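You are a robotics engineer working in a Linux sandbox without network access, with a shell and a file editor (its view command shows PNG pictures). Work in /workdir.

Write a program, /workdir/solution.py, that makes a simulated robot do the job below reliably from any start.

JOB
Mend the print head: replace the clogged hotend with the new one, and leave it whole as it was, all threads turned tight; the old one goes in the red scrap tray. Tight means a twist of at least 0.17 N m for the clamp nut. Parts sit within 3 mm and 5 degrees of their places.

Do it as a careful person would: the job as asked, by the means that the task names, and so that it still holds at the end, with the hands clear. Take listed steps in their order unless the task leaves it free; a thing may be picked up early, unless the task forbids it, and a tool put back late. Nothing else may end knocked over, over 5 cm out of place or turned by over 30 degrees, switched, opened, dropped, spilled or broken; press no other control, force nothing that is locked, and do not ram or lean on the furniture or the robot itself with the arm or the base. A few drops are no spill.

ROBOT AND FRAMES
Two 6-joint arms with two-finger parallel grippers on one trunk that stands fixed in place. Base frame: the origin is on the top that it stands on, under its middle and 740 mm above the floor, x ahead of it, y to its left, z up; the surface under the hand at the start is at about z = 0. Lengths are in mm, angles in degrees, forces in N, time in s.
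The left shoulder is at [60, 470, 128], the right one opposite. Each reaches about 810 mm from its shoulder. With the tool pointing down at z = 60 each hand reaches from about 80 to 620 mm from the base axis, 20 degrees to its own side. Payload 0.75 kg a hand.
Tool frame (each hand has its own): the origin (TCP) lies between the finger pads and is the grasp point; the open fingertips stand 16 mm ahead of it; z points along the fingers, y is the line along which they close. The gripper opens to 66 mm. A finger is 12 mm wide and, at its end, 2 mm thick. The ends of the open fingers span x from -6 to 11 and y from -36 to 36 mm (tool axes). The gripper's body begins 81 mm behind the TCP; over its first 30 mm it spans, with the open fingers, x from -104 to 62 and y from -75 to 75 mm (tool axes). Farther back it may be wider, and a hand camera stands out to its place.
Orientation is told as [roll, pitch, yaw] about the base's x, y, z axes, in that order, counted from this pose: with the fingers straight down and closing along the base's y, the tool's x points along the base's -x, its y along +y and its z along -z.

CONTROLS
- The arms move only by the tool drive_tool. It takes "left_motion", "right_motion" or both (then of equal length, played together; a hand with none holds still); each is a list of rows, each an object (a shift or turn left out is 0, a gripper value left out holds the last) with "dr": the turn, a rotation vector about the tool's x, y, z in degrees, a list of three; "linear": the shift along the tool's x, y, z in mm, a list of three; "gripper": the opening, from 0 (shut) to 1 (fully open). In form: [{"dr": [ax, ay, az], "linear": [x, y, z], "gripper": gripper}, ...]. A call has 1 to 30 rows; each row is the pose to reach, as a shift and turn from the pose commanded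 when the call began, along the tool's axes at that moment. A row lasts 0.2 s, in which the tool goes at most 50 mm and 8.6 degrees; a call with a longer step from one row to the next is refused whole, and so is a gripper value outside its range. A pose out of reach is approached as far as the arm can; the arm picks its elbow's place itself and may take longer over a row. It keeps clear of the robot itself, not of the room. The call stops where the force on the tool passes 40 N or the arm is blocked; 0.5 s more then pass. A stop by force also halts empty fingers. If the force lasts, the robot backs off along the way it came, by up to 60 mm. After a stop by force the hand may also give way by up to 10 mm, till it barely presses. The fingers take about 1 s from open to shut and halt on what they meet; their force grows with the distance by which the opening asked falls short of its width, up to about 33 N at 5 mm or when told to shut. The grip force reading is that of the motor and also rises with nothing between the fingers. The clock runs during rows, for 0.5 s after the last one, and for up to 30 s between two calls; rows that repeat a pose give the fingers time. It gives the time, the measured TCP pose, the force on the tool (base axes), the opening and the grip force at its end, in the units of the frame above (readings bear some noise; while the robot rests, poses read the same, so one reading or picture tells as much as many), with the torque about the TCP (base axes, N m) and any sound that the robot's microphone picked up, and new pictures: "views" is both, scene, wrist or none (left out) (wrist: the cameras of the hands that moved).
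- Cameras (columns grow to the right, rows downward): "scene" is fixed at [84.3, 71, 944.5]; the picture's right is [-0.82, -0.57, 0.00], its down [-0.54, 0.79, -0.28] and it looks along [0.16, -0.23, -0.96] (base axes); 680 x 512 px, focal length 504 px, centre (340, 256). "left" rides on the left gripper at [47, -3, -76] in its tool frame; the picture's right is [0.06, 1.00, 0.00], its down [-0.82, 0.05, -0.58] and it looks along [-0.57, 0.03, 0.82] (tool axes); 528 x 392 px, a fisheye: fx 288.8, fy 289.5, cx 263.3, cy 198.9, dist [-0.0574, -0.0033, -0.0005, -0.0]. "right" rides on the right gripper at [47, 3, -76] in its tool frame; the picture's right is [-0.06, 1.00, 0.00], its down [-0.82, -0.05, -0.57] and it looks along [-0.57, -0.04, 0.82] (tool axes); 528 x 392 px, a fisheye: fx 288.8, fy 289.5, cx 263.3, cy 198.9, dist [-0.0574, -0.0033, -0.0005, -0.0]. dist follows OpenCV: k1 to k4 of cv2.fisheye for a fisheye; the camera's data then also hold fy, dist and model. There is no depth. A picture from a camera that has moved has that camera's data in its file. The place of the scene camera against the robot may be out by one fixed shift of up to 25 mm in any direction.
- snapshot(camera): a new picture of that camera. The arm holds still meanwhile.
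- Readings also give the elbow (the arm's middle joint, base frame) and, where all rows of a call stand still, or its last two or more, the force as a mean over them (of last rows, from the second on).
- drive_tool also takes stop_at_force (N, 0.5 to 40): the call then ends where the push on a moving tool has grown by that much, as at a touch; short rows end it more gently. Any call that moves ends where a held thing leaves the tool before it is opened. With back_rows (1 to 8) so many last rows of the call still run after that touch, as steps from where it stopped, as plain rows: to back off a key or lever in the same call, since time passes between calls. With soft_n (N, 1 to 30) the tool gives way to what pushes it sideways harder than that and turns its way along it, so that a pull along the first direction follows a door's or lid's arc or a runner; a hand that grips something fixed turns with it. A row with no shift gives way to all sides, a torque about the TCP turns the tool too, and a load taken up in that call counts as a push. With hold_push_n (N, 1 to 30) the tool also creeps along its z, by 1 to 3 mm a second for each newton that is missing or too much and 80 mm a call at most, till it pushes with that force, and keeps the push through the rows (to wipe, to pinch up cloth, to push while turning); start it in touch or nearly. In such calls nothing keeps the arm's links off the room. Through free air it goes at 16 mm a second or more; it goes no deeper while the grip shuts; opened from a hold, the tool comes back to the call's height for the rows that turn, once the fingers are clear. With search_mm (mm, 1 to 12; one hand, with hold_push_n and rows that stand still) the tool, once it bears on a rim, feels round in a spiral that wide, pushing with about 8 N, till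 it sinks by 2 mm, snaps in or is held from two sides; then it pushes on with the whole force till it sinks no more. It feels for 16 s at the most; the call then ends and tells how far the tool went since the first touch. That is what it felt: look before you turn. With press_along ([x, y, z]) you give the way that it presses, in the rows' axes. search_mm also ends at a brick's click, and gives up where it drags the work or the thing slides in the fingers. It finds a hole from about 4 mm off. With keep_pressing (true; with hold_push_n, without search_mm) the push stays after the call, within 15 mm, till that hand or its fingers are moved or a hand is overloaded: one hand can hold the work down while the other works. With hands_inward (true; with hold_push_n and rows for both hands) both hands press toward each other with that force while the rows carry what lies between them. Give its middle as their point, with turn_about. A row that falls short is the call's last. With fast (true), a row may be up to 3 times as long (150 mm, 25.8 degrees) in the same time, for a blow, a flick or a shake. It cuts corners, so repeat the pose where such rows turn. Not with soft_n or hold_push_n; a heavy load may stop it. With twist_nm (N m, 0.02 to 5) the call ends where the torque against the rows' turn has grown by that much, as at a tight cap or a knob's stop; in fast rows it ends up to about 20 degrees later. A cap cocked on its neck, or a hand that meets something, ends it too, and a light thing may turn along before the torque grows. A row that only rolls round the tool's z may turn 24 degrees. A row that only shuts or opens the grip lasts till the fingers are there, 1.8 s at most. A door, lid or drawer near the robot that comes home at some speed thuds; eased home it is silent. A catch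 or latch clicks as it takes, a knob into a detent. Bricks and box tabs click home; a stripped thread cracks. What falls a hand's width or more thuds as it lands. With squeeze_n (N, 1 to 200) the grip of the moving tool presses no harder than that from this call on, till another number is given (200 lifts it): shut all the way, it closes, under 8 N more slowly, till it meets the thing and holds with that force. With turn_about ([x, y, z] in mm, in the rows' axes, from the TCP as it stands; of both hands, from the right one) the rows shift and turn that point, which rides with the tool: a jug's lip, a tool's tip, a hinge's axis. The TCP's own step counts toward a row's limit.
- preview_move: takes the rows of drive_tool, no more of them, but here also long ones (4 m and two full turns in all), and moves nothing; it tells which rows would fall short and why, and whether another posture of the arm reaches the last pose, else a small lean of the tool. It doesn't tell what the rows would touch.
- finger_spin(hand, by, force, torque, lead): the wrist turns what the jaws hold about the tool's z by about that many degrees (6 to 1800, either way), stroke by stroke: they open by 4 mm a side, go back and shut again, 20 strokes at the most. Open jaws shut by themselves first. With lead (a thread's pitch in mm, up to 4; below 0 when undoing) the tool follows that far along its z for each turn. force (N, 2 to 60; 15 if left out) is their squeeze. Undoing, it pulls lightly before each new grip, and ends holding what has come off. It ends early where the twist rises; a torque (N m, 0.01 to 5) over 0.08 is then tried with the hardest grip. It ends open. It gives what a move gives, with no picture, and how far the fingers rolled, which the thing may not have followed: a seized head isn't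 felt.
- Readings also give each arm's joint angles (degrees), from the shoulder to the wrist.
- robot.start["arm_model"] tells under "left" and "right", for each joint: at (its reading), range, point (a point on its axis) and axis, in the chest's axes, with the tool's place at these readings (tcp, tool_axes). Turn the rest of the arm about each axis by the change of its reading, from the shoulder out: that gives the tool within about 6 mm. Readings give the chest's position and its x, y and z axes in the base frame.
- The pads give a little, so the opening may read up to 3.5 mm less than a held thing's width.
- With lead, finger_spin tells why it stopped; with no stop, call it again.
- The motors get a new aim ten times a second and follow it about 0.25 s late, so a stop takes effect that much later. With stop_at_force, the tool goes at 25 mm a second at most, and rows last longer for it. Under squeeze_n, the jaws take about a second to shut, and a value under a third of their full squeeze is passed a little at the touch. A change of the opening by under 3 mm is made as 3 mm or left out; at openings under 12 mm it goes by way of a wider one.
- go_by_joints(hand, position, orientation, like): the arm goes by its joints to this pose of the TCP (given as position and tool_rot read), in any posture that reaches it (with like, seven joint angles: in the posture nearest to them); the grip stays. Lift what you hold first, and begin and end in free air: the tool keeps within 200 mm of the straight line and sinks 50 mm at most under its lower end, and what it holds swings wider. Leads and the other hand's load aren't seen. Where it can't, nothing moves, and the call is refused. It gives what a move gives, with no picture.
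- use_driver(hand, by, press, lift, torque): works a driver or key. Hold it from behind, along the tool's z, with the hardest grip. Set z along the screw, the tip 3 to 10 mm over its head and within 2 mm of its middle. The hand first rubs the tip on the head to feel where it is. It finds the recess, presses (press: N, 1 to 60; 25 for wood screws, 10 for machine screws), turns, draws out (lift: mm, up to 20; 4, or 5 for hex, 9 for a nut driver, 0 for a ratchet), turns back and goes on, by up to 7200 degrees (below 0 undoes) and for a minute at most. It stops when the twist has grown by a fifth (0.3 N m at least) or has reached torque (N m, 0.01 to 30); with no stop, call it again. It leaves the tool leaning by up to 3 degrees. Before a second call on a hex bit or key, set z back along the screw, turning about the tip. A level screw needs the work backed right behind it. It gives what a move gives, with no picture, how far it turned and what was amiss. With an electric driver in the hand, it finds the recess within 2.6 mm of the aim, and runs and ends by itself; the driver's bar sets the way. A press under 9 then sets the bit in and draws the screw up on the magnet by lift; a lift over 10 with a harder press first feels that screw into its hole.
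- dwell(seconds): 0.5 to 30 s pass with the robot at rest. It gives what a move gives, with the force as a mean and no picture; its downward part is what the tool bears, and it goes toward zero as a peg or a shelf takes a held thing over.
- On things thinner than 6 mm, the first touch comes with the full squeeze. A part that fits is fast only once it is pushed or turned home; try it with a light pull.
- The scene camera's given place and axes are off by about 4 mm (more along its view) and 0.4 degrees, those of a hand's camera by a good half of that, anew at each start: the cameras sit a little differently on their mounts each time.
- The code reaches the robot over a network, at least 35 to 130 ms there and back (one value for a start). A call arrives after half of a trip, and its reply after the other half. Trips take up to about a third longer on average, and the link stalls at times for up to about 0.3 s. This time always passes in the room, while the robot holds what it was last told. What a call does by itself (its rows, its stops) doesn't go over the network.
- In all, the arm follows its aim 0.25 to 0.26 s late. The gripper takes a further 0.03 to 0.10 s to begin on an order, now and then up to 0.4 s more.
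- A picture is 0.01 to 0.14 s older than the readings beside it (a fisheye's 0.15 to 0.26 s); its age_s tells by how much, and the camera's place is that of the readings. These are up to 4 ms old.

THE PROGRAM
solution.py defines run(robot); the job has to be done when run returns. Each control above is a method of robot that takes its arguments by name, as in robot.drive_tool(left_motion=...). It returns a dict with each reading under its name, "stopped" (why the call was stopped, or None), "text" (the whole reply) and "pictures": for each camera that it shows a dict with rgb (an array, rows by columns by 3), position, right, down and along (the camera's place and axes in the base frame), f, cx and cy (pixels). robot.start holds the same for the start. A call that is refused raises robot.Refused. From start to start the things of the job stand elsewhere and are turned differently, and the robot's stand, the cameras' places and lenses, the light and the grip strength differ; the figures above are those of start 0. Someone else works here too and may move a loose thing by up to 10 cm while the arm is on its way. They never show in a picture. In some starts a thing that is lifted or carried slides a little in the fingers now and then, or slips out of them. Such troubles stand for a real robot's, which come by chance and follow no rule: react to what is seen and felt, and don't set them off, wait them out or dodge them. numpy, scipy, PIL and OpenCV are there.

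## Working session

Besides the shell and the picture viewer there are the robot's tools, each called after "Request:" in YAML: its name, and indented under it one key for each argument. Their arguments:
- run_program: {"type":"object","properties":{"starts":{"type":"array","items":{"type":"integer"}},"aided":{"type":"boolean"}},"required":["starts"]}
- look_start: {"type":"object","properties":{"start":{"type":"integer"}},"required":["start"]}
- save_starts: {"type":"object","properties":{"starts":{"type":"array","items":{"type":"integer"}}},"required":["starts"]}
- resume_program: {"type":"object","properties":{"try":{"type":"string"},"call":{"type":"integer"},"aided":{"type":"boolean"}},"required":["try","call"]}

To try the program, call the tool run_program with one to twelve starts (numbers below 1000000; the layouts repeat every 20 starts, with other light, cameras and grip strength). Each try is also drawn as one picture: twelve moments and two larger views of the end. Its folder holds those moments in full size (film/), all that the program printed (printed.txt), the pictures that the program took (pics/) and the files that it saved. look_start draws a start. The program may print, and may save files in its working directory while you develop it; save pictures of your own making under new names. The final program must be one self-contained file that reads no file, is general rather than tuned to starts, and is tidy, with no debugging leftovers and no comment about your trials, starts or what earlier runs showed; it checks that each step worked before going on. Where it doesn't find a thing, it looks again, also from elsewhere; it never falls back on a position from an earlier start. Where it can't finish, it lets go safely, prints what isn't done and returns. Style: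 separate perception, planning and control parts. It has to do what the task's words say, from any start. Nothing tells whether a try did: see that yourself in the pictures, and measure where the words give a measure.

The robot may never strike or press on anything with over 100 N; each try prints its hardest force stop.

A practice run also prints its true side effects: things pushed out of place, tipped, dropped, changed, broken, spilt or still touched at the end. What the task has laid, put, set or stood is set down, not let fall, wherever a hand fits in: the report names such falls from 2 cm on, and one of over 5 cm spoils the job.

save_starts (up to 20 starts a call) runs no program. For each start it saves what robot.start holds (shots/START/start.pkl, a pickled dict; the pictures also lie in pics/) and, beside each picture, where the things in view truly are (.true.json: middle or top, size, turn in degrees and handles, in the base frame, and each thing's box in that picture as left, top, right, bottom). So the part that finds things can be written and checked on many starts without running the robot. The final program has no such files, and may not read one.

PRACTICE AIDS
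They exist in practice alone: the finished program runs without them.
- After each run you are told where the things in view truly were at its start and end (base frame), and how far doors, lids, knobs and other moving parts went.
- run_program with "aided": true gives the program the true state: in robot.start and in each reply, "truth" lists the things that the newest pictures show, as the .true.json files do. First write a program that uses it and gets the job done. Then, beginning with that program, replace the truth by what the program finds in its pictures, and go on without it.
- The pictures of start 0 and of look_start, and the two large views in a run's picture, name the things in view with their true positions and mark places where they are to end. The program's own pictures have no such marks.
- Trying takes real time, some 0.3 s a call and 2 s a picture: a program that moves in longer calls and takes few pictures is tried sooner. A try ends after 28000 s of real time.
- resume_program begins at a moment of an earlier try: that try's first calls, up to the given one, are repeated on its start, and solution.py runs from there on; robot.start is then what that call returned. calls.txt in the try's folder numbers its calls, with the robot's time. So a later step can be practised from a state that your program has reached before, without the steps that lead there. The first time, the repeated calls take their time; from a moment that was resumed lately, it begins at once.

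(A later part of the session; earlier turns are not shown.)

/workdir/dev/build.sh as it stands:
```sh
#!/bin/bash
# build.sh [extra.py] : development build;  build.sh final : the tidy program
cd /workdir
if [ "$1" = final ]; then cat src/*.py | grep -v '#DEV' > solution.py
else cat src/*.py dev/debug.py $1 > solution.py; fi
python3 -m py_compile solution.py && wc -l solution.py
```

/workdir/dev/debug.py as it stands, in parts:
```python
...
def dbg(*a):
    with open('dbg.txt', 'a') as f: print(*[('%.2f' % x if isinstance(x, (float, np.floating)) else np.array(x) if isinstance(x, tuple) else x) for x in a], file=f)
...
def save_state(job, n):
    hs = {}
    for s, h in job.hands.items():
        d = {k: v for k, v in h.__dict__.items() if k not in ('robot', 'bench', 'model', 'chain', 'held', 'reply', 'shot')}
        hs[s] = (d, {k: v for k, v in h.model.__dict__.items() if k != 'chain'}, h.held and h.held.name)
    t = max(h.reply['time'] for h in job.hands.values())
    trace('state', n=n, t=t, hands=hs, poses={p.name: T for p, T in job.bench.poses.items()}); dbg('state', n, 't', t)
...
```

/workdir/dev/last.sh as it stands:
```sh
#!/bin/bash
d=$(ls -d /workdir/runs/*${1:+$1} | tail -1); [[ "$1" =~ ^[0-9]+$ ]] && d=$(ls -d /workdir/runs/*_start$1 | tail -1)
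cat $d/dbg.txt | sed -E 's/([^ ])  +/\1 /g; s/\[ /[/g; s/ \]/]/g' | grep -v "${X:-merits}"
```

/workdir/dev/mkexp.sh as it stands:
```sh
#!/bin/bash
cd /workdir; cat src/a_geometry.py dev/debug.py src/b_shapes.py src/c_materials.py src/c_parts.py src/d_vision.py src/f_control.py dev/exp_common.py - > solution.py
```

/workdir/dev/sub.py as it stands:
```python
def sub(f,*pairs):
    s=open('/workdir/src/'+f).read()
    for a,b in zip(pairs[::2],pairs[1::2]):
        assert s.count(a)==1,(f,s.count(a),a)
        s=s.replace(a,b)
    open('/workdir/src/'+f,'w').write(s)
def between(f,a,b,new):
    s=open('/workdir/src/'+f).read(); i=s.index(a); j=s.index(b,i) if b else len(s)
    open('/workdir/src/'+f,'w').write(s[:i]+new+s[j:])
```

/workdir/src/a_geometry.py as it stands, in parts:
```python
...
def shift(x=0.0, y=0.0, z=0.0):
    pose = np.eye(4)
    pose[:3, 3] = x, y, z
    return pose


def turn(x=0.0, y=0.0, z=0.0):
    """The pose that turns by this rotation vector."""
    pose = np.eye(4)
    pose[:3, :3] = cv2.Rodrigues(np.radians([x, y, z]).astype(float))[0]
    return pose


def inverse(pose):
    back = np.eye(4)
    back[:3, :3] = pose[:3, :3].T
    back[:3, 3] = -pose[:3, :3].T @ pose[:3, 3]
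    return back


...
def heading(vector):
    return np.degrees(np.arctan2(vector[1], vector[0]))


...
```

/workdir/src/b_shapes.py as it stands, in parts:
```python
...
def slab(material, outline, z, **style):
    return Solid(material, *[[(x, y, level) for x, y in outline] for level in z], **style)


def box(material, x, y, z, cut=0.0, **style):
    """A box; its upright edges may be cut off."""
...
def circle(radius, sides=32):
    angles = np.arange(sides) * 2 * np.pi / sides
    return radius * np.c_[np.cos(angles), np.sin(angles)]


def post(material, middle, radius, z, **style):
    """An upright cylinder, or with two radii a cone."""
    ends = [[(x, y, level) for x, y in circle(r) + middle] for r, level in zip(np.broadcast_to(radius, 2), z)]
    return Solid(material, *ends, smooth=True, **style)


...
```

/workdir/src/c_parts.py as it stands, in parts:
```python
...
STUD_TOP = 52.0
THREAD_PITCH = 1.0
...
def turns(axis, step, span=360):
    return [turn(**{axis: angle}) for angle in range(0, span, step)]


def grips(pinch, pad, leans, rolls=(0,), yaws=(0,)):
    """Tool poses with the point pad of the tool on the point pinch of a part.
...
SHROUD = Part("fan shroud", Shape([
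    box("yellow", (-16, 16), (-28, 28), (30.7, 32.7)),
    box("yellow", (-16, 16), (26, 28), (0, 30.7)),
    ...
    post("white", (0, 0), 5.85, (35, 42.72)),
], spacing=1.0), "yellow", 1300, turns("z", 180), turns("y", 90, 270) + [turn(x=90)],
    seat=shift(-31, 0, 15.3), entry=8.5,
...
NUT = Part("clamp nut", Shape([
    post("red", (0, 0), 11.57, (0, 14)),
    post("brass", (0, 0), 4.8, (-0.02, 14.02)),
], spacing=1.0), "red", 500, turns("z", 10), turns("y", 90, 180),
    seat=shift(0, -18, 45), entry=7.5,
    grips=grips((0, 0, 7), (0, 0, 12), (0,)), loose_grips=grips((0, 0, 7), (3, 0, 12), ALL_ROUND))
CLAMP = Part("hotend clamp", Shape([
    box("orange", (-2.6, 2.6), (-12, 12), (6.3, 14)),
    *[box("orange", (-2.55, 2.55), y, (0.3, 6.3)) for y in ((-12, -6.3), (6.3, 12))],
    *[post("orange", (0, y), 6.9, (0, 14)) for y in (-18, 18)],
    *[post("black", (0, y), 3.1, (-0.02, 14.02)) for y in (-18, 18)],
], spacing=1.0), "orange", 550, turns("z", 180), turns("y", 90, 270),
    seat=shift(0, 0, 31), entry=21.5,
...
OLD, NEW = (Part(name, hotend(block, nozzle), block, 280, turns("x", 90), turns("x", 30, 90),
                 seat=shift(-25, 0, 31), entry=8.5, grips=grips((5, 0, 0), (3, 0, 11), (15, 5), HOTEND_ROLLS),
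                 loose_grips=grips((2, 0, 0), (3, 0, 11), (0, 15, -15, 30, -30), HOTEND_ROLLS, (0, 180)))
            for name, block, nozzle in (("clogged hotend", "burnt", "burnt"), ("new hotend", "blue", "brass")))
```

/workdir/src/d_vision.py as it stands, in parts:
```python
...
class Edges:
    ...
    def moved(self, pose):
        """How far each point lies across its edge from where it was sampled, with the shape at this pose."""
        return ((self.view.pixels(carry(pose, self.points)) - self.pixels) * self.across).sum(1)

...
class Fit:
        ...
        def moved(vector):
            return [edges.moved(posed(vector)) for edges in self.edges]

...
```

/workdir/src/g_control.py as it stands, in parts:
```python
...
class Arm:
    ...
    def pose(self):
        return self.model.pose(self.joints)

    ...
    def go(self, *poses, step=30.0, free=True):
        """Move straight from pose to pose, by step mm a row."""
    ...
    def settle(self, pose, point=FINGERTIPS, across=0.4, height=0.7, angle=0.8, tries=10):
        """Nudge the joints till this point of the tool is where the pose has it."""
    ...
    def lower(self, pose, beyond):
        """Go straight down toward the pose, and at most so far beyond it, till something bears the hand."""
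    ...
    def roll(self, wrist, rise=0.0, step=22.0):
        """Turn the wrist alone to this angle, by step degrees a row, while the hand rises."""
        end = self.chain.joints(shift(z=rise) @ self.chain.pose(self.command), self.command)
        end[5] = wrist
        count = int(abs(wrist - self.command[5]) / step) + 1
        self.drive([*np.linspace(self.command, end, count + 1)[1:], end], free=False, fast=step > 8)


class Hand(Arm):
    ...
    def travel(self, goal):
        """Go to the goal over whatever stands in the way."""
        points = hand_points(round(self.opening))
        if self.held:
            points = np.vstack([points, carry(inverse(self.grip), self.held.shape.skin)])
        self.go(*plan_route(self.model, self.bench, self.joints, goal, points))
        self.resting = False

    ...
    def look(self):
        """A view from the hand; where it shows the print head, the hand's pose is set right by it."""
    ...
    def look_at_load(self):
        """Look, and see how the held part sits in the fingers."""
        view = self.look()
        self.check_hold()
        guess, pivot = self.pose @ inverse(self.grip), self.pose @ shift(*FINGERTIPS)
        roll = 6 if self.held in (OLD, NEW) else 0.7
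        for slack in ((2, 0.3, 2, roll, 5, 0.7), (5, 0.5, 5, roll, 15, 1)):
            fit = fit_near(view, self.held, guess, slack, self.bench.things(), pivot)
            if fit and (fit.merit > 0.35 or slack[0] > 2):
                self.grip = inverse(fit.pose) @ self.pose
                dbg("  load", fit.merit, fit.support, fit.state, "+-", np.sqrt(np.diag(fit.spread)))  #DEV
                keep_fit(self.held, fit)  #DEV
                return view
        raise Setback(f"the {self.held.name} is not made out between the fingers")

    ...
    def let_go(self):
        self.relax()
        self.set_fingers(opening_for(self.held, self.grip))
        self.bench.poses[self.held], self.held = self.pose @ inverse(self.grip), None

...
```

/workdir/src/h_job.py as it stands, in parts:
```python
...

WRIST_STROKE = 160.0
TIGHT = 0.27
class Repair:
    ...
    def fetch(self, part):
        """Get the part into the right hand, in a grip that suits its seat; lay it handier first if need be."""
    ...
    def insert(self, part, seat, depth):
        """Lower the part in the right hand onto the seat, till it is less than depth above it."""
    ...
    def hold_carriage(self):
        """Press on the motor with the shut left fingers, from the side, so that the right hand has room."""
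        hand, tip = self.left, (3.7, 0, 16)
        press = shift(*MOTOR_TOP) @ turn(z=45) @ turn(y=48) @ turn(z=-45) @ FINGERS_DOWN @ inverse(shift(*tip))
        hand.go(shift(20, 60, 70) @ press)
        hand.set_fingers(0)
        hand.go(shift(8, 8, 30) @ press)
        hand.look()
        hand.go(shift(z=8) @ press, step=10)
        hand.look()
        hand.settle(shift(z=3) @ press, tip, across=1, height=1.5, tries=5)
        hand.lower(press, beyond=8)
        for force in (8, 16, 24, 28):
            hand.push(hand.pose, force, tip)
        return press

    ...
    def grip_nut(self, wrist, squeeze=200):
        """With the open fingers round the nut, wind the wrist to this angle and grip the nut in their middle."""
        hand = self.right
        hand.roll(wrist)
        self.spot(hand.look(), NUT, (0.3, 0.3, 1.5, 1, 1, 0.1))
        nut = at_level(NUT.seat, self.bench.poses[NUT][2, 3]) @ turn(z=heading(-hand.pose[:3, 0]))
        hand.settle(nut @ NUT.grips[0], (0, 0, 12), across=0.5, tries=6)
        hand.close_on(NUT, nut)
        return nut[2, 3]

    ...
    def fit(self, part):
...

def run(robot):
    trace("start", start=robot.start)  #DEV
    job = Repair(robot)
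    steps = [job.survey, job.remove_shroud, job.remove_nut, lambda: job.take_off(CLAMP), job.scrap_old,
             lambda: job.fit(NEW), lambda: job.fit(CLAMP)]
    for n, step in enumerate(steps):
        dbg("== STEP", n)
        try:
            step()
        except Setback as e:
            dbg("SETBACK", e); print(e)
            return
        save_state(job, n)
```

View /workdir/view/a.png

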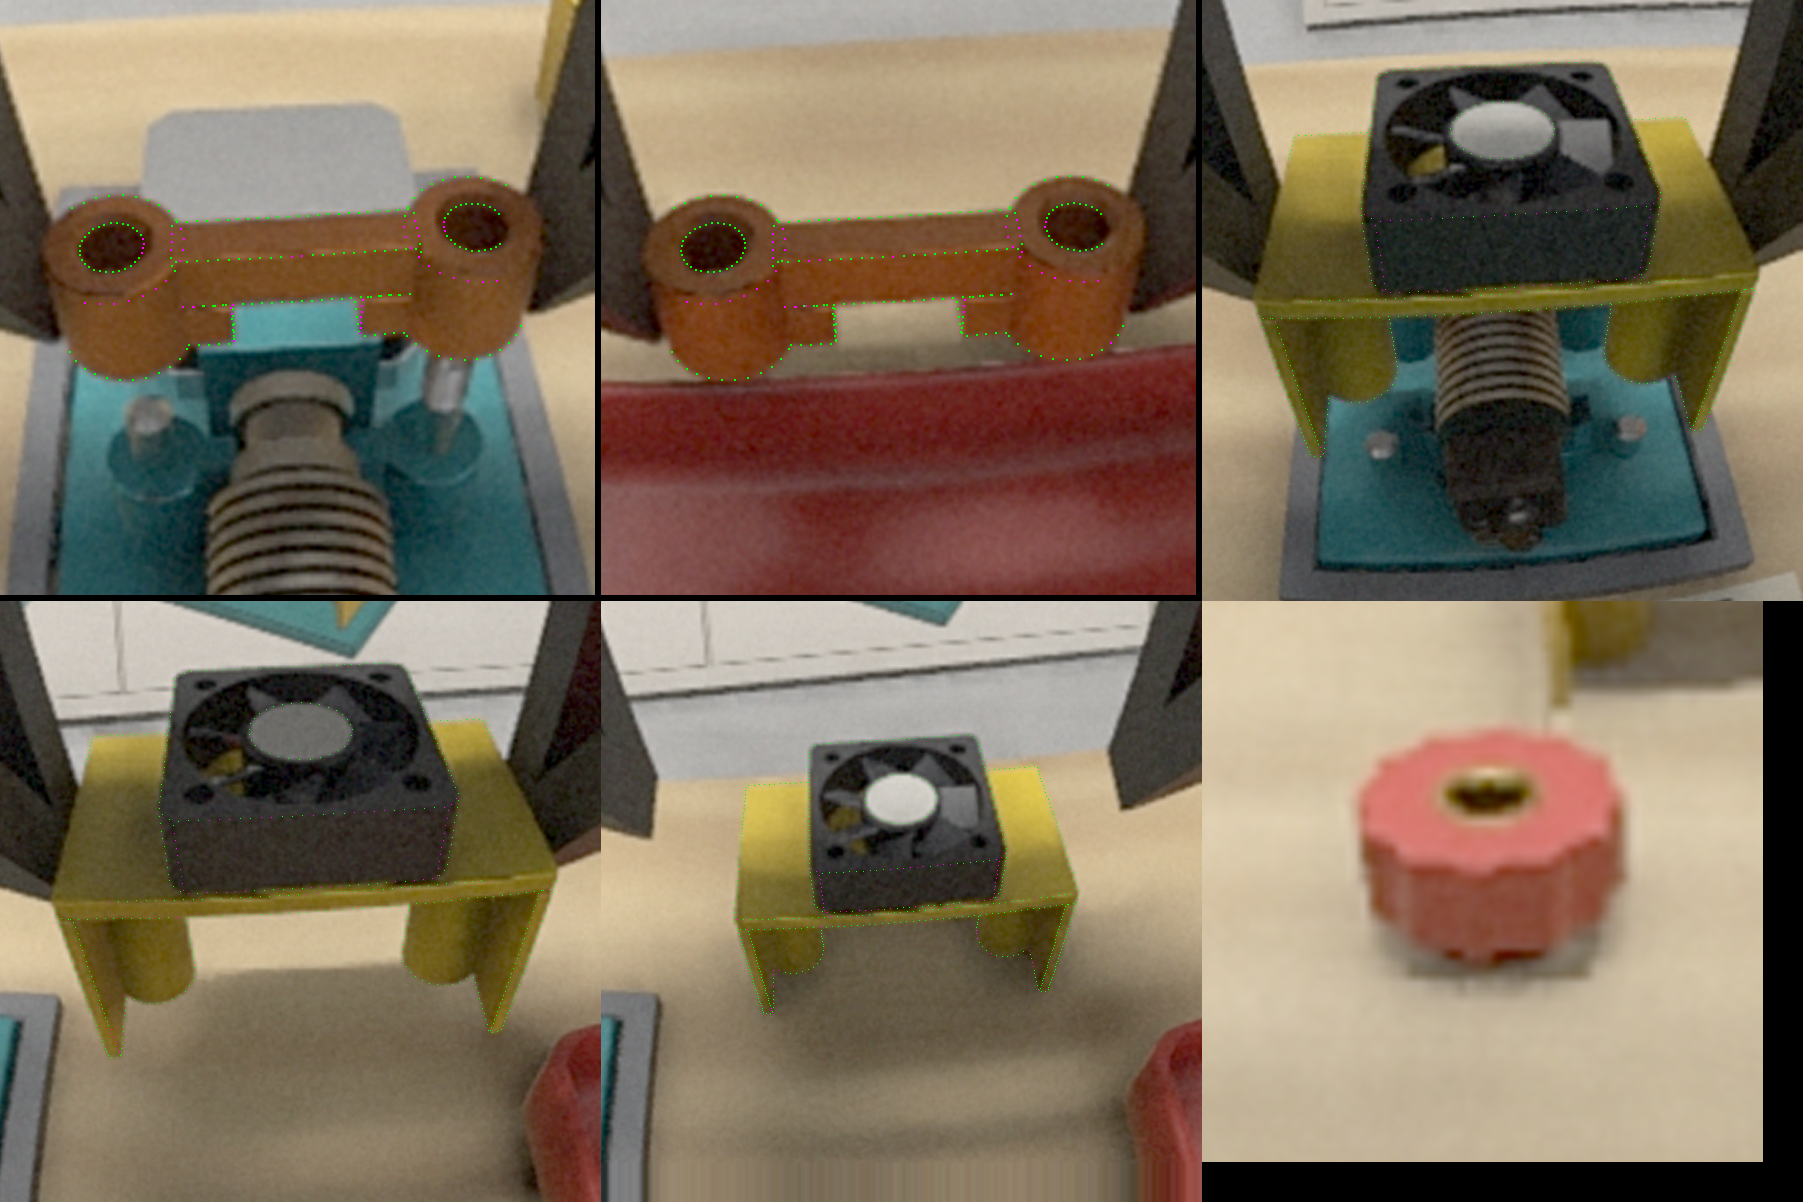

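```bash
cd /workdir && python3 - <<'E'
exec(open('dev/sub.py').read())
between('c_parts.py','    box("yellow", (-16, 16), (-28, 28)','], spacing=1.0), "yellow"','''    box("yellow", (-15.9, 15.9), (-27.9, 27.9), (30.2, 32.95)),
    *[box("yellow", (-15.9, 15.9), y, (0, 30.2)) for y in ((-27.9, -26.1), (26.1, 27.9))],
    *[post("yellow", (0, y), 6.15, (0.1, 30.2)) for y in (-22, 22)],
    box("black", (-14.95, 14.95), (-14.95, 14.95), (32.95, 42.95), cut=1.5),
    post("white", (0, 0), 5.85, (35, 42.97)),
''')
between('c_parts.py','    post("red", (0, 0), 11.57','    seat=shift(0, -18, 45)','''    *[slab("red", circle(12.07, 6), (4.3, 14), smooth=True).moved(turn(z=angle)) for angle in (15, 45)],
    post("brass", (0, 0), 4.88, (0, 14.02)),
    post("bore", (0, 0), 3.42, (-0.02, 14.04)),
], spacing=1.0), "red", 500, turns("z", 30), turns("y", 90, 270),
''')
between('c_parts.py','    box("orange", (-2.6','], spacing=1.0), "orange"','''    box("orange", (-2.6, 2.6), (-11.5, 11.5), (7, 14.15)),
    *[box("orange", (-2.6, 2.6), y, (0.5, 7)) for y in ((-12, -6.5), (6.5, 12))],
    *[post("orange", (0, y), 7.05, (0.6, 13.75)) for y in (-17.95, 17.95)],
    *[post("bore", (0, y), 3.22, (0.3, 13.8)) for y in (-17.95, 17.95)],
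''')
sub('c_parts.py','grips((0, 0, 7), (0, 0, 12), (0,)), loose_grips=grips((0, 0, 7), (3, 0, 12)','grips((0, 0, 7), (0, 0, 12), (0,)), loose_grips=grips((0, 0, 9), (3, 0, 12)')
sub('g_control.py','''        roll = 6 if self.held in (OLD, NEW) else 0.7
        for slack in ((2, 0.3, 2, roll, 5, 0.7), (5, 0.5, 5, roll, 15, 1)):''','''        roll, spin = 8 if self.held in (OLD, NEW) else 0.7, 10 if self.held is NUT else 0.7
        for slack in ((2, 0.3, 2, roll, 5, spin), (5, 0.5, 5, roll, 15, spin)):''')
sub('h_job.py','(0.3, 0.3, 1.5, 1, 1, 0.1)','(0.3, 0.3, 1.5, 1, 1, 10)','WRIST_STROKE = 160.0','WRIST_STROKE = 165.0',
'''        hand.go(shift(z=8) @ press, step=10)
        hand.look()
        hand.settle(shift(z=3) @ press, tip, across=1, height=1.5, tries=5)
        hand.lower(press, beyond=8)
        for force in (8, 16, 24, 28):''','''        hand.go(shift(z=12) @ press, step=10)
        hand.look()
        hand.settle(shift(z=9) @ press, tip, across=1, height=1.5, tries=5)
        hand.lower(press, beyond=6)
        for force in (9, 18, 26):''',
'''

def run(robot):''','''
    def fit_nut(self):
        hand = self.right
        self.fetch(NUT)
        hand.travel(shift(z=20) @ NUT.seat @ hand.grip)
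        hand.roll(-WRIST_STROKE + 3, step=8)
        seat = NUT.seat @ turn(z=heading((hand.pose @ inverse(hand.grip))[:3, 0]))
        self.insert(NUT, seat, STUD_TOP - 45)
        save_state(self, 100)
        for _ in range(9):
            for wrist in np.linspace(-WRIST_STROKE, WRIST_STROKE, 7)[1:]:
                hand.roll(wrist, -THREAD_PITCH / 6.5)
                dbg("   roll", hand.reply["time"], hand.command - hand.joints, hand.torque, hand.force, hand.opening, hand.reply["right_finger_force"], hand.pose[:3, 3])
            hand.let_go()
            level = self.grip_nut(-WRIST_STROKE)
            if level < 46.7:
                break


def run(robot):''','lambda: job.fit(CLAMP)]','lambda: job.fit(CLAMP), job.fit_nut]')
E
dev/build.sh
```

```text
1647 solution.py
```

Request:
run_program:
  starts: [4]
  aided: true

```text
start 4: the program ran to its end; ended at 341 s after 270 calls; force stops 0; side effects: none; picture: runs/021_start4/film.png
truly, at the start (base frame, mm): new hotend middle [194.0, 54.0, 20.0], turned -68.0 degrees; hotend clamp middle [240.0, -105.0, 38.0], turned -90.0 degrees; clamp nut middle [240.0, -123.0, 52.0], turned -90.0 degrees; fan shroud middle [209.0, -105.0, 37.0], turned -90.0 degrees; clogged hotend middle [215.0, -105.0, 31.0], turned -90.0 degrees; red scrap tray top [230.0, -295.0, 13.0], turned -90.0 degrees; print head carriage middle [247.0, -105.0, 30.0], turned -90.0 degrees; repair kit board middle [270.0, -105.0, 8.0], turned -90.0 degrees; red scrap tray middle [230.0, -295.0, 20.0], turned -90.0 degrees; print head leaflet middle [528.0, -240.0, 133.0], turned -87.0 degrees; yellow towel middle [325.0, 389.0, 25.0], its own corners [[355.0, 489.0, 8.0], [255.0, 408.0, 1.0], [299.0, 268.0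, 3.0], [374.0, 436.0, 15.0]], 20% lying open
truly, at the end (base frame, mm): new hotend middle [194.0, 53.0, 20.0], turned -68.0 degrees; hotend clamp middle [322.0, -284.0, 16.0], turned -90.0 degrees; clamp nut middle [240.0, -184.0, 16.0], turned 165.0 degrees; fan shroud middle [321.0, -193.0, 31.0], turned -90.0 degrees; clogged hotend middle [232.0, -294.0, 24.0], turned -90.0 degrees; red scrap tray top [232.0, -293.0, 13.0], turned -90.0 degrees; red scrap tray middle [232.0, -293.0, 20.0], turned -90.0 degrees; print head carriage middle [247.0, -106.0, 30.0], turned -90.0 degrees; repair kit board middle [270.0, -105.0, 8.0], turned -90.0 degrees; yellow towel middle [325.0, 389.0, 25.0], its own corners [[355.0, 489.0, 8.0], [255.0, 408.0, 1.0], [299.0, 268.0, 3.0], [374.0, 436.0, 15.0]], 20% lying open; print head leaflet middle [528.0, -240.0, 133.0], turned -87.0 degrees
the clogged hotend is not in the tray
```

```bash
cd /workdir && dev/last.sh | cut -c1-170 | sed -n '/STEP 2/,$p' | grep -v "look right" | head -210
```

```text
== STEP 2
reach clamp nut right [0. -18. 64. 0. 0. 30.] to [0. -80. 28.32 0. 0. 0.]
  spot clamp nut 0.35 80.94 [-0.28 -16.84 45.81 1.67 -1.28 -11.45]
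  spot clamp nut 0.45 93.74 [-0.23 -17.01 45.9 1.45 -1.66 -12.94]
   settle 1 [0.12 -0.98 -2.15 -0.51 0.19 -0.67]
   settle 5 [0.61 0.4 0.08 0.2 -0. 0.25]
  spot clamp nut 0.43 100.78 [0.11 -17.3 45.58 1.15 -0.89 -14.31]
   settle 5 [-0.36 0.81 0.41 0.19 -0.19 0.08]
  closed clamp nut 22.40 23.36
  spot clamp nut 0.40 91.97 [-0.08 -17.54 47.24 -0.57 1.08 -113.78]
   settle 1 [0.29 -0.38 -0.67 -0.07 -0.17 -0.01]
  closed clamp nut 22.10 23.35
  spot clamp nut 0.42 93.93 [0.25 -17.7 48.31 0.79 -0.31 -113.86]
   settle 4 [-0.07 0.37 0.63 0.35 -0.25 0.1]
  closed clamp nut 22.40 23.36
  spot clamp nut 0.38 87.56 [0.69 -17.29 49.74 1.4 -0.35 -116.42]
   settle 3 [-0.06 -0.23 -0.68 -0.06 0.01 0.11]
  closed clamp nut 22.70 23.33
  load 0.45 77.13 [-0.36 -0.43 1.2 -0.13 -1.38 -9.1] +- [0.36 0.12 0.57 0.64 1.25 1.13]
nut level 49.92
  spot clamp nut 0.48 102.71 [0.12 -18.44 49.2 -1.87 -1.21 -117.7]
   settle 5 [0.15 0.47 -0.18 0.17 0.14 -0.18]
  closed clamp nut 23.00 23.36
  spot clamp nut 0.39 92.90 [0.49 -17.87 50.4 0.31 -0.47 -118.63]
   settle 5 [-0.16 0.23 0.54 -0.1 0.09 0.]
  closed clamp nut 22.70 23.33
  load 0.48 75.07 [-0.15 -0.23 0.17 0.02 -1.99 -9.16] +- [0.36 0.11 0.55 0.64 1.25 1.15]
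nut level 51.11
  spot clamp nut 0.46 100.87 [0.02 -18.2 51.18 -2.3 -0.95 -119.23]
   settle 0 [-0.31 -0.39 -0.15 -0.22 -0.18 -0.]
  closed clamp nut 22.10 23.35
  load 0.45 71.45 [0.23 -0.33 -0.2 0.06 -0.19 -8.64] +- [0.37 0.12 0.58 0.64 1.27 1.2]
nut level 55.84
   lift 6 [1.07 1.62 4.48 -0.06 -0.05 -0.06] [0.6 0.1 -2.6]
  load 0.49 78.42 [-0.04 -0.06 0.07 0.08 -0.31 -0.33] +- [0.32 0.11 0.51 0.64 1.17 1.08]
  load 0.41 72.71 [-0.64 -0.11 0.26 0.09 -0.58 -2.86] +- [0.35 0.12 0.56 0.64 1.27 1.16]
   settle 2 [-0.17 -0.19 1.02 0.19 -0.2 -0.39]
   lower 1.48 [-0.2 -0.83 1.79 -0.2 0.19 0.38] [0.4 0.9 0.5]
   lower -1.02 [-0.41 -0.69 -0.09 0.05 0.01 0.05] [-0.4 0.2 9.4]
   lower -3.52 [0.59 0.27 -0.27 0.4 -0.21 -0.06] [-1.9 -2.4 15.5]
   lower -6.02 [0.74 0.7 -0.55 0.59 -0.27 -0.07] [-2.3 -3.7 19.7]
  spot clamp nut 0.43 93.73 [0.65 -79.18 9.24 0.13 -2.07 -0.08]
state 2 t 268.60
== STEP 3
reach hotend clamp right [-0.21 0. 51.37 0. -15. 0.] to [79.79 -180. 29.37 0. -15. 0.]
  spot hotend clamp 0.47 88.88 [0.97 0.29 30.23 0. -0.74 0.2]
  spot hotend clamp 0.51 94.58 [0.93 0.18 30.33 0.13 -1.5 0.04]
   settle 2 [0.42 -0.3 -1.34 0.01 -0.05 0.05]
   settle 2 [0.14 0.11 0.8 0.31 0.16 -0.06]
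  closed hotend clamp 49.00 50.07
   lift 6.00 [-1.01 -1.44 4.67 -0.26 0.32 -0.06] [0.4 0.8 -2.9]
   lift 14.00 [-0.81 -1.46 12.92 -0.25 0.33 -0.13] [0.5 -0.2 -2.]
   lift 22.00 [-0.51 -1.29 20.58 -0.25 0.33 -0.09] [0.4 -0.1 -1.5]
  load 0.50 106.48 [0.53 -0.11 0.18 0.08 -0.96 0.05] +- [0.23 0.09 0.47 0.56 1.05 0.35]
  load 0.49 113.02 [0.01 -0.02 -0.07 -0.04 -0.22 0.05] +- [0.23 0.09 0.48 0.56 1.04 0.35]
   settle 0 [-0.54 -0.79 0.44 -0. 0.12 -0.05]
   lower 2.06 [-0.48 -0.13 1.38 0.01 -0.02 -0.06] [0.7 -0.1 1.7]
   lower -0.44 [-0.37 -0.26 -0.31 -0. -0.11 -0.17] [0.5 -0.2 2.5]
   lower -2.94 [1.32 0.45 -0.19 0.16 -0.53 -0.03] [-1.4 -0.8 9.9]
   lower -5.44 [2.7 1.27 -0.57 0.33 -0.84 0.02] [-3.2 -2.9 16.1]
  spot hotend clamp 0.57 101.29 [83.9 -178.81 7.85 -0.02 -2.24 0.1]
state 3 t 303.50
== STEP 4
reach clogged hotend right [-17.97 0. 42.22 0. -5. 0.] to [-2.57 -190.15 34.26 0. -5. 0.]
  spot clogged hotend 0.42 106.62 [-26.13 0.23 32.63 -0.88 1.43 -0.4]
  spot clogged hotend 0.39 106.44 [-26.32 0.47 32.68 -2.72 0.54 -0.86]
   settle 2 [-0.25 -0.32 -0.55 -0.56 -0.12 -0.52]
   settle 3 [0.32 0.16 -0.02 0.35 -0.25 0.05]
  closed clogged hotend 20.70 22.02
   lift 6 [-0.35 -1.79 4.06 -0.39 0.05 -0.01] [-0.2 -0.4 -2.]
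   lift 14 [-0.71 -1.77 12.02 -0.4 -0.03 -0.08] [-0.6 0. -2.1]
  load 0.31 63.47 [-1.39 -0.16 1.07 1.88 0.37 -0.65] +- [0.22 0.12 0.41 1.42 0.56 0.31]
  load 0.27 70.62 [-0.53 -0.43 2.18 12.48 -2.68 -0.6] +- [0.21 0.1 0.42 1.09 0.59 0.24]
  spot scrap tray 0.35 42.47 [-7.81 -190.51 7.29 -0.05 0.4 0.06]
   settle 1 [1.06 -0.06 -0.21 0. -0.48 0.43]
   lower 2.71 [-0.59 -0.26 1.59 -0.14 0.27 -0.05] [0.4 -0.1 0.8]
   lower 0.21 [-0.34 0.61 0.4 -0.06 0.16 -0.06] [-0.5 -1.6 3.2]
   lower -2.29 [0.32 1.61 0.51 0.12 -0.06 0.04] [-2.7 -3.5 13.1]
   lower -4.79 [1.62 2.74 0.23 0.4 -0.28 -0.17] [-3.5 -3.9 18.5]
SETBACK the clogged hotend is not in the tray
```

```bash
cd /workdir && ls . src dev runs && wc -l src/* && cat src/a_geometry.py src/b_shapes.py
```

```text
.:
__pycache__
dev
old
pics
runs
shots
solution.py
src
start0
view

dev:
base.py
build.sh
cam0.py
colours.pkl
colours.py
ctl0.py
debug.py
exp_common.py
f1.py
f2.py
f3.py
fitlib.py
hold.py
last.sh
lib.py
m2.py
mkexp.sh
model1.py
mont.py
mounts004.pkl
poses004.pkl
refine.py
show.py
sub.py
t_scene.py
tr.py

runs:
002_start0
003_start0
004_start0
004_start2
004_start6
004_start7
005_start6
006_start6
007_start1
007_start6
008_start0
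009_start0
010_start0
010_start6
011_start0
012_start0
013_start0
014_start0
015_start0
016_start0
017_start0
018_start4
019_start4
020_start4
021_start4

src:
a_geometry.py
b_shapes.py
c_materials.py
c_parts.py
d_vision.py
e_finding.py
f_planning.py
g_control.py
h_job.py
  101 src/a_geometry.py
   93 src/b_shapes.py
   27 src/c_materials.py
  135 src/c_parts.py
  205 src/d_vision.py
  189 src/e_finding.py
  277 src/f_planning.py
  273 src/g_control.py
  307 src/h_job.py
 1607 total
"""Replace a print head's clogged hotend.

The right hand takes off shroud, nut and clamp, lays the old hotend in the scrap tray, and builds the
head up again round the new one. The left hand holds the carriage down while the shroud is pulled and
fetches what the right cannot reach. Every pose comes from fitting the things' shapes to the pictures.
"""

from dataclasses import dataclass, replace
from functools import lru_cache
from itertools import islice, product

import cv2
import numpy as np
from scipy.ndimage import gaussian_filter1d
from scipy.spatial.transform import Rotation

# =============================================================================
# Geometry: poses are 4 x 4 matrices, lengths in mm, angles in degrees
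# =============================================================================

FINGERS_DOWN = np.diag([-1.0, 1.0, -1.0, 1.0])


def shift(x=0.0, y=0.0, z=0.0):
    pose = np.eye(4)
    pose[:3, 3] = x, y, z
    return pose


def turn(x=0.0, y=0.0, z=0.0):
    """The pose that turns by this rotation vector."""
    pose = np.eye(4)
    pose[:3, :3] = cv2.Rodrigues(np.radians([x, y, z]).astype(float))[0]
    return pose


def inverse(pose):
    back = np.eye(4)
    back[:3, :3] = pose[:3, :3].T
    back[:3, 3] = -pose[:3, :3].T @ pose[:3, 3]
    return back


def carry(pose, points):
    return np.asarray(points, float) @ pose[:3, :3].T + pose[:3, 3]


def turn_of(pose):
    return Rotation.from_matrix(pose[:3, :3]).as_rotvec(degrees=True)


def to_vector(pose):
    return np.r_[pose[:3, 3], turn_of(pose)]


def to_pose(vector):
    return shift(*vector[:3]) @ turn(*vector[3:])


def norm(vector):
    return np.linalg.norm(vector, axis=-1)


def unit(vector):
    vector = np.asarray(vector, float)
    return vector / np.maximum(norm(vector), 1e-12)[..., None]


def wrap(angle, period=360.0):
    return (angle + period / 2) % period - period / 2


def heading(vector):
    return np.degrees(np.arctan2(vector[1], vector[0]))


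def angle_between(a, b):
    return np.degrees(np.arccos(np.clip(unit(a) @ unit(b), -1, 1)))


def gap(a, b):
    """Distance and angle between two poses."""
    between = to_vector(inverse(a) @ b)
    return norm(between[:3]), norm(between[3:])


def difference(a, b):
    """The shift and turn, along and about the outer axes, that lead from pose b to pose a."""
    return np.r_[a[:3, 3] - b[:3, 3], turn_of(a @ inverse(b))]


def at_level(pose, z):
    return shift(z=z - pose[2, 3]) @ pose


def tilt_of(pose):
    return angle_between(pose[:3, 2], (0, 0, 1))


def within(points, x, y):
    return (points[..., 0] > x[0]) & (points[..., 0] < x[1]) & (points[..., 1] > y[0]) & (points[..., 1] < y[1])

# =============================================================================
# Shapes: every thing is drawn as a few convex solids
# =============================================================================


class Solid:
    """A convex solid between two matching polygons."""

    def __init__(self, material, foot, top, smooth=False, outlined=True):
        foot, top = np.asarray(foot, float), np.asarray(top, float)
        self.material, self.smooth, self.outlined = material, smooth, outlined
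        self.corners = np.vstack([foot, top])
        self.middle = self.corners.mean(0)
        self.radius = norm(self.corners - self.middle).max()
        foot_next, top_next = np.roll(foot, -1, 0), np.roll(top, -1, 0)
        normals = unit(np.vstack([np.cross(top_next - foot, top - foot_next),
                                  np.cross(foot, foot_next).sum(0), np.cross(top, top_next).sum(0)]))
        anchors = np.vstack([(foot + foot_next + top + top_next) / 4, foot.mean(0), top.mean(0)])
        self.normals = normals * np.sign(((anchors - self.middle) * normals).sum(1))[:, None]
        self.offsets = (self.normals * anchors).sum(1)
        n = len(foot)
        side = np.arange(n)
        self.starts = np.vstack([foot, top, foot])
        self.ends = np.vstack([foot_next, top_next, top])
        self.faces = np.c_[np.r_[side, side, side], np.r_[[n] * n, [n + 1] * n, np.roll(side, 1)]]
        self.sharp = np.r_[[True] * (2 * n), [not smooth] * n]
        rings = [ring[::4] if smooth else np.vstack([ring, (ring + np.roll(ring, 1, 0)) / 2]) for ring in (foot, top)]
        self.skin = np.linspace(*rings, 6).reshape(-1, 3)

    def moved(self, pose):
        return Solid(self.material, *np.split(carry(pose, self.corners), 2), self.smooth, self.outlined)

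    def hit(self, origin, rays):
        """How far each ray goes till it enters the solid, and by which face."""
        rate = rays @ self.normals.T
        rate[np.abs(rate) < 1e-9] = 1e-9
        reach = (self.offsets - self.normals @ origin) / rate
        entries = np.where(rate < 0, reach, -np.inf)
        entry = entries.max(1)
        leave = np.where(rate > 0, reach, np.inf).min(1)
        return np.where((entry < leave) & (entry > 0), entry, np.inf), entries.argmax(1)


def slab(material, outline, z, **style):
    return Solid(material, *[[(x, y, level) for x, y in outline] for level in z], **style)


def box(material, x, y, z, cut=0.0, **style):
    """A box; its upright edges may be cut off."""
    (x0, x1), (y0, y1) = x, y
    if not cut:
        return slab(material, [(x0, y0), (x1, y0), (x1, y1), (x0, y1)], z, **style)
    return slab(material, [(x0, y0 + cut), (x0 + cut, y0), (x1 - cut, y0), (x1, y0 + cut),
                           (x1, y1 - cut), (x1 - cut, y1), (x0 + cut, y1), (x0, y1 - cut)], z, **style)


def circle(radius, sides=32):
    angles = np.arange(sides) * 2 * np.pi / sides
    return radius * np.c_[np.cos(angles), np.sin(angles)]


def post(material, middle, radius, z, **style):
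    """An upright cylinder, or with two radii a cone."""
    ends = [[(x, y, level) for x, y in circle(r) + middle] for r, level in zip(np.broadcast_to(radius, 2), z)]
    return Solid(material, *ends, smooth=True, **style)


def rod(material, radius, x, **style):
    """A cylinder or cone along x."""
    ends = [[(place, y, z) for y, z in circle(r)] for r, place in zip(np.broadcast_to(radius, 2), x)]
    return Solid(material, *ends, smooth=True, **style)


class Shape:
    """Solids, with points sampled along their edges."""

    def __init__(self, solids, spacing=1.5):
        self.solids = solids
        self.corners = np.vstack([solid.corners for solid in solids])
        self.skin = np.vstack([solid.skin for solid in solids])
        columns = []
        for index, solid in enumerate(solids):
            if not solid.outlined:
                continue
            spans = solid.ends - solid.starts
            counts = np.clip(np.round(norm(spans) / spacing), 1, 90).astype(int)
            edge = np.repeat(np.arange(len(counts)), counts)
            part = np.concatenate([(np.arange(count) + 0.5) / count for count in counts])
            weight = np.minimum(norm(spans) / counts / spacing, 1.0)
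            columns.append((solid.starts[edge] + part[:, None] * spans[edge], unit(spans)[edge],
                            solid.normals[solid.faces[edge]], solid.sharp[edge], weight[edge]))
        self.points, self.tangents, self.sides, self.sharp, self.weights = map(np.concatenate, zip(*columns))
```

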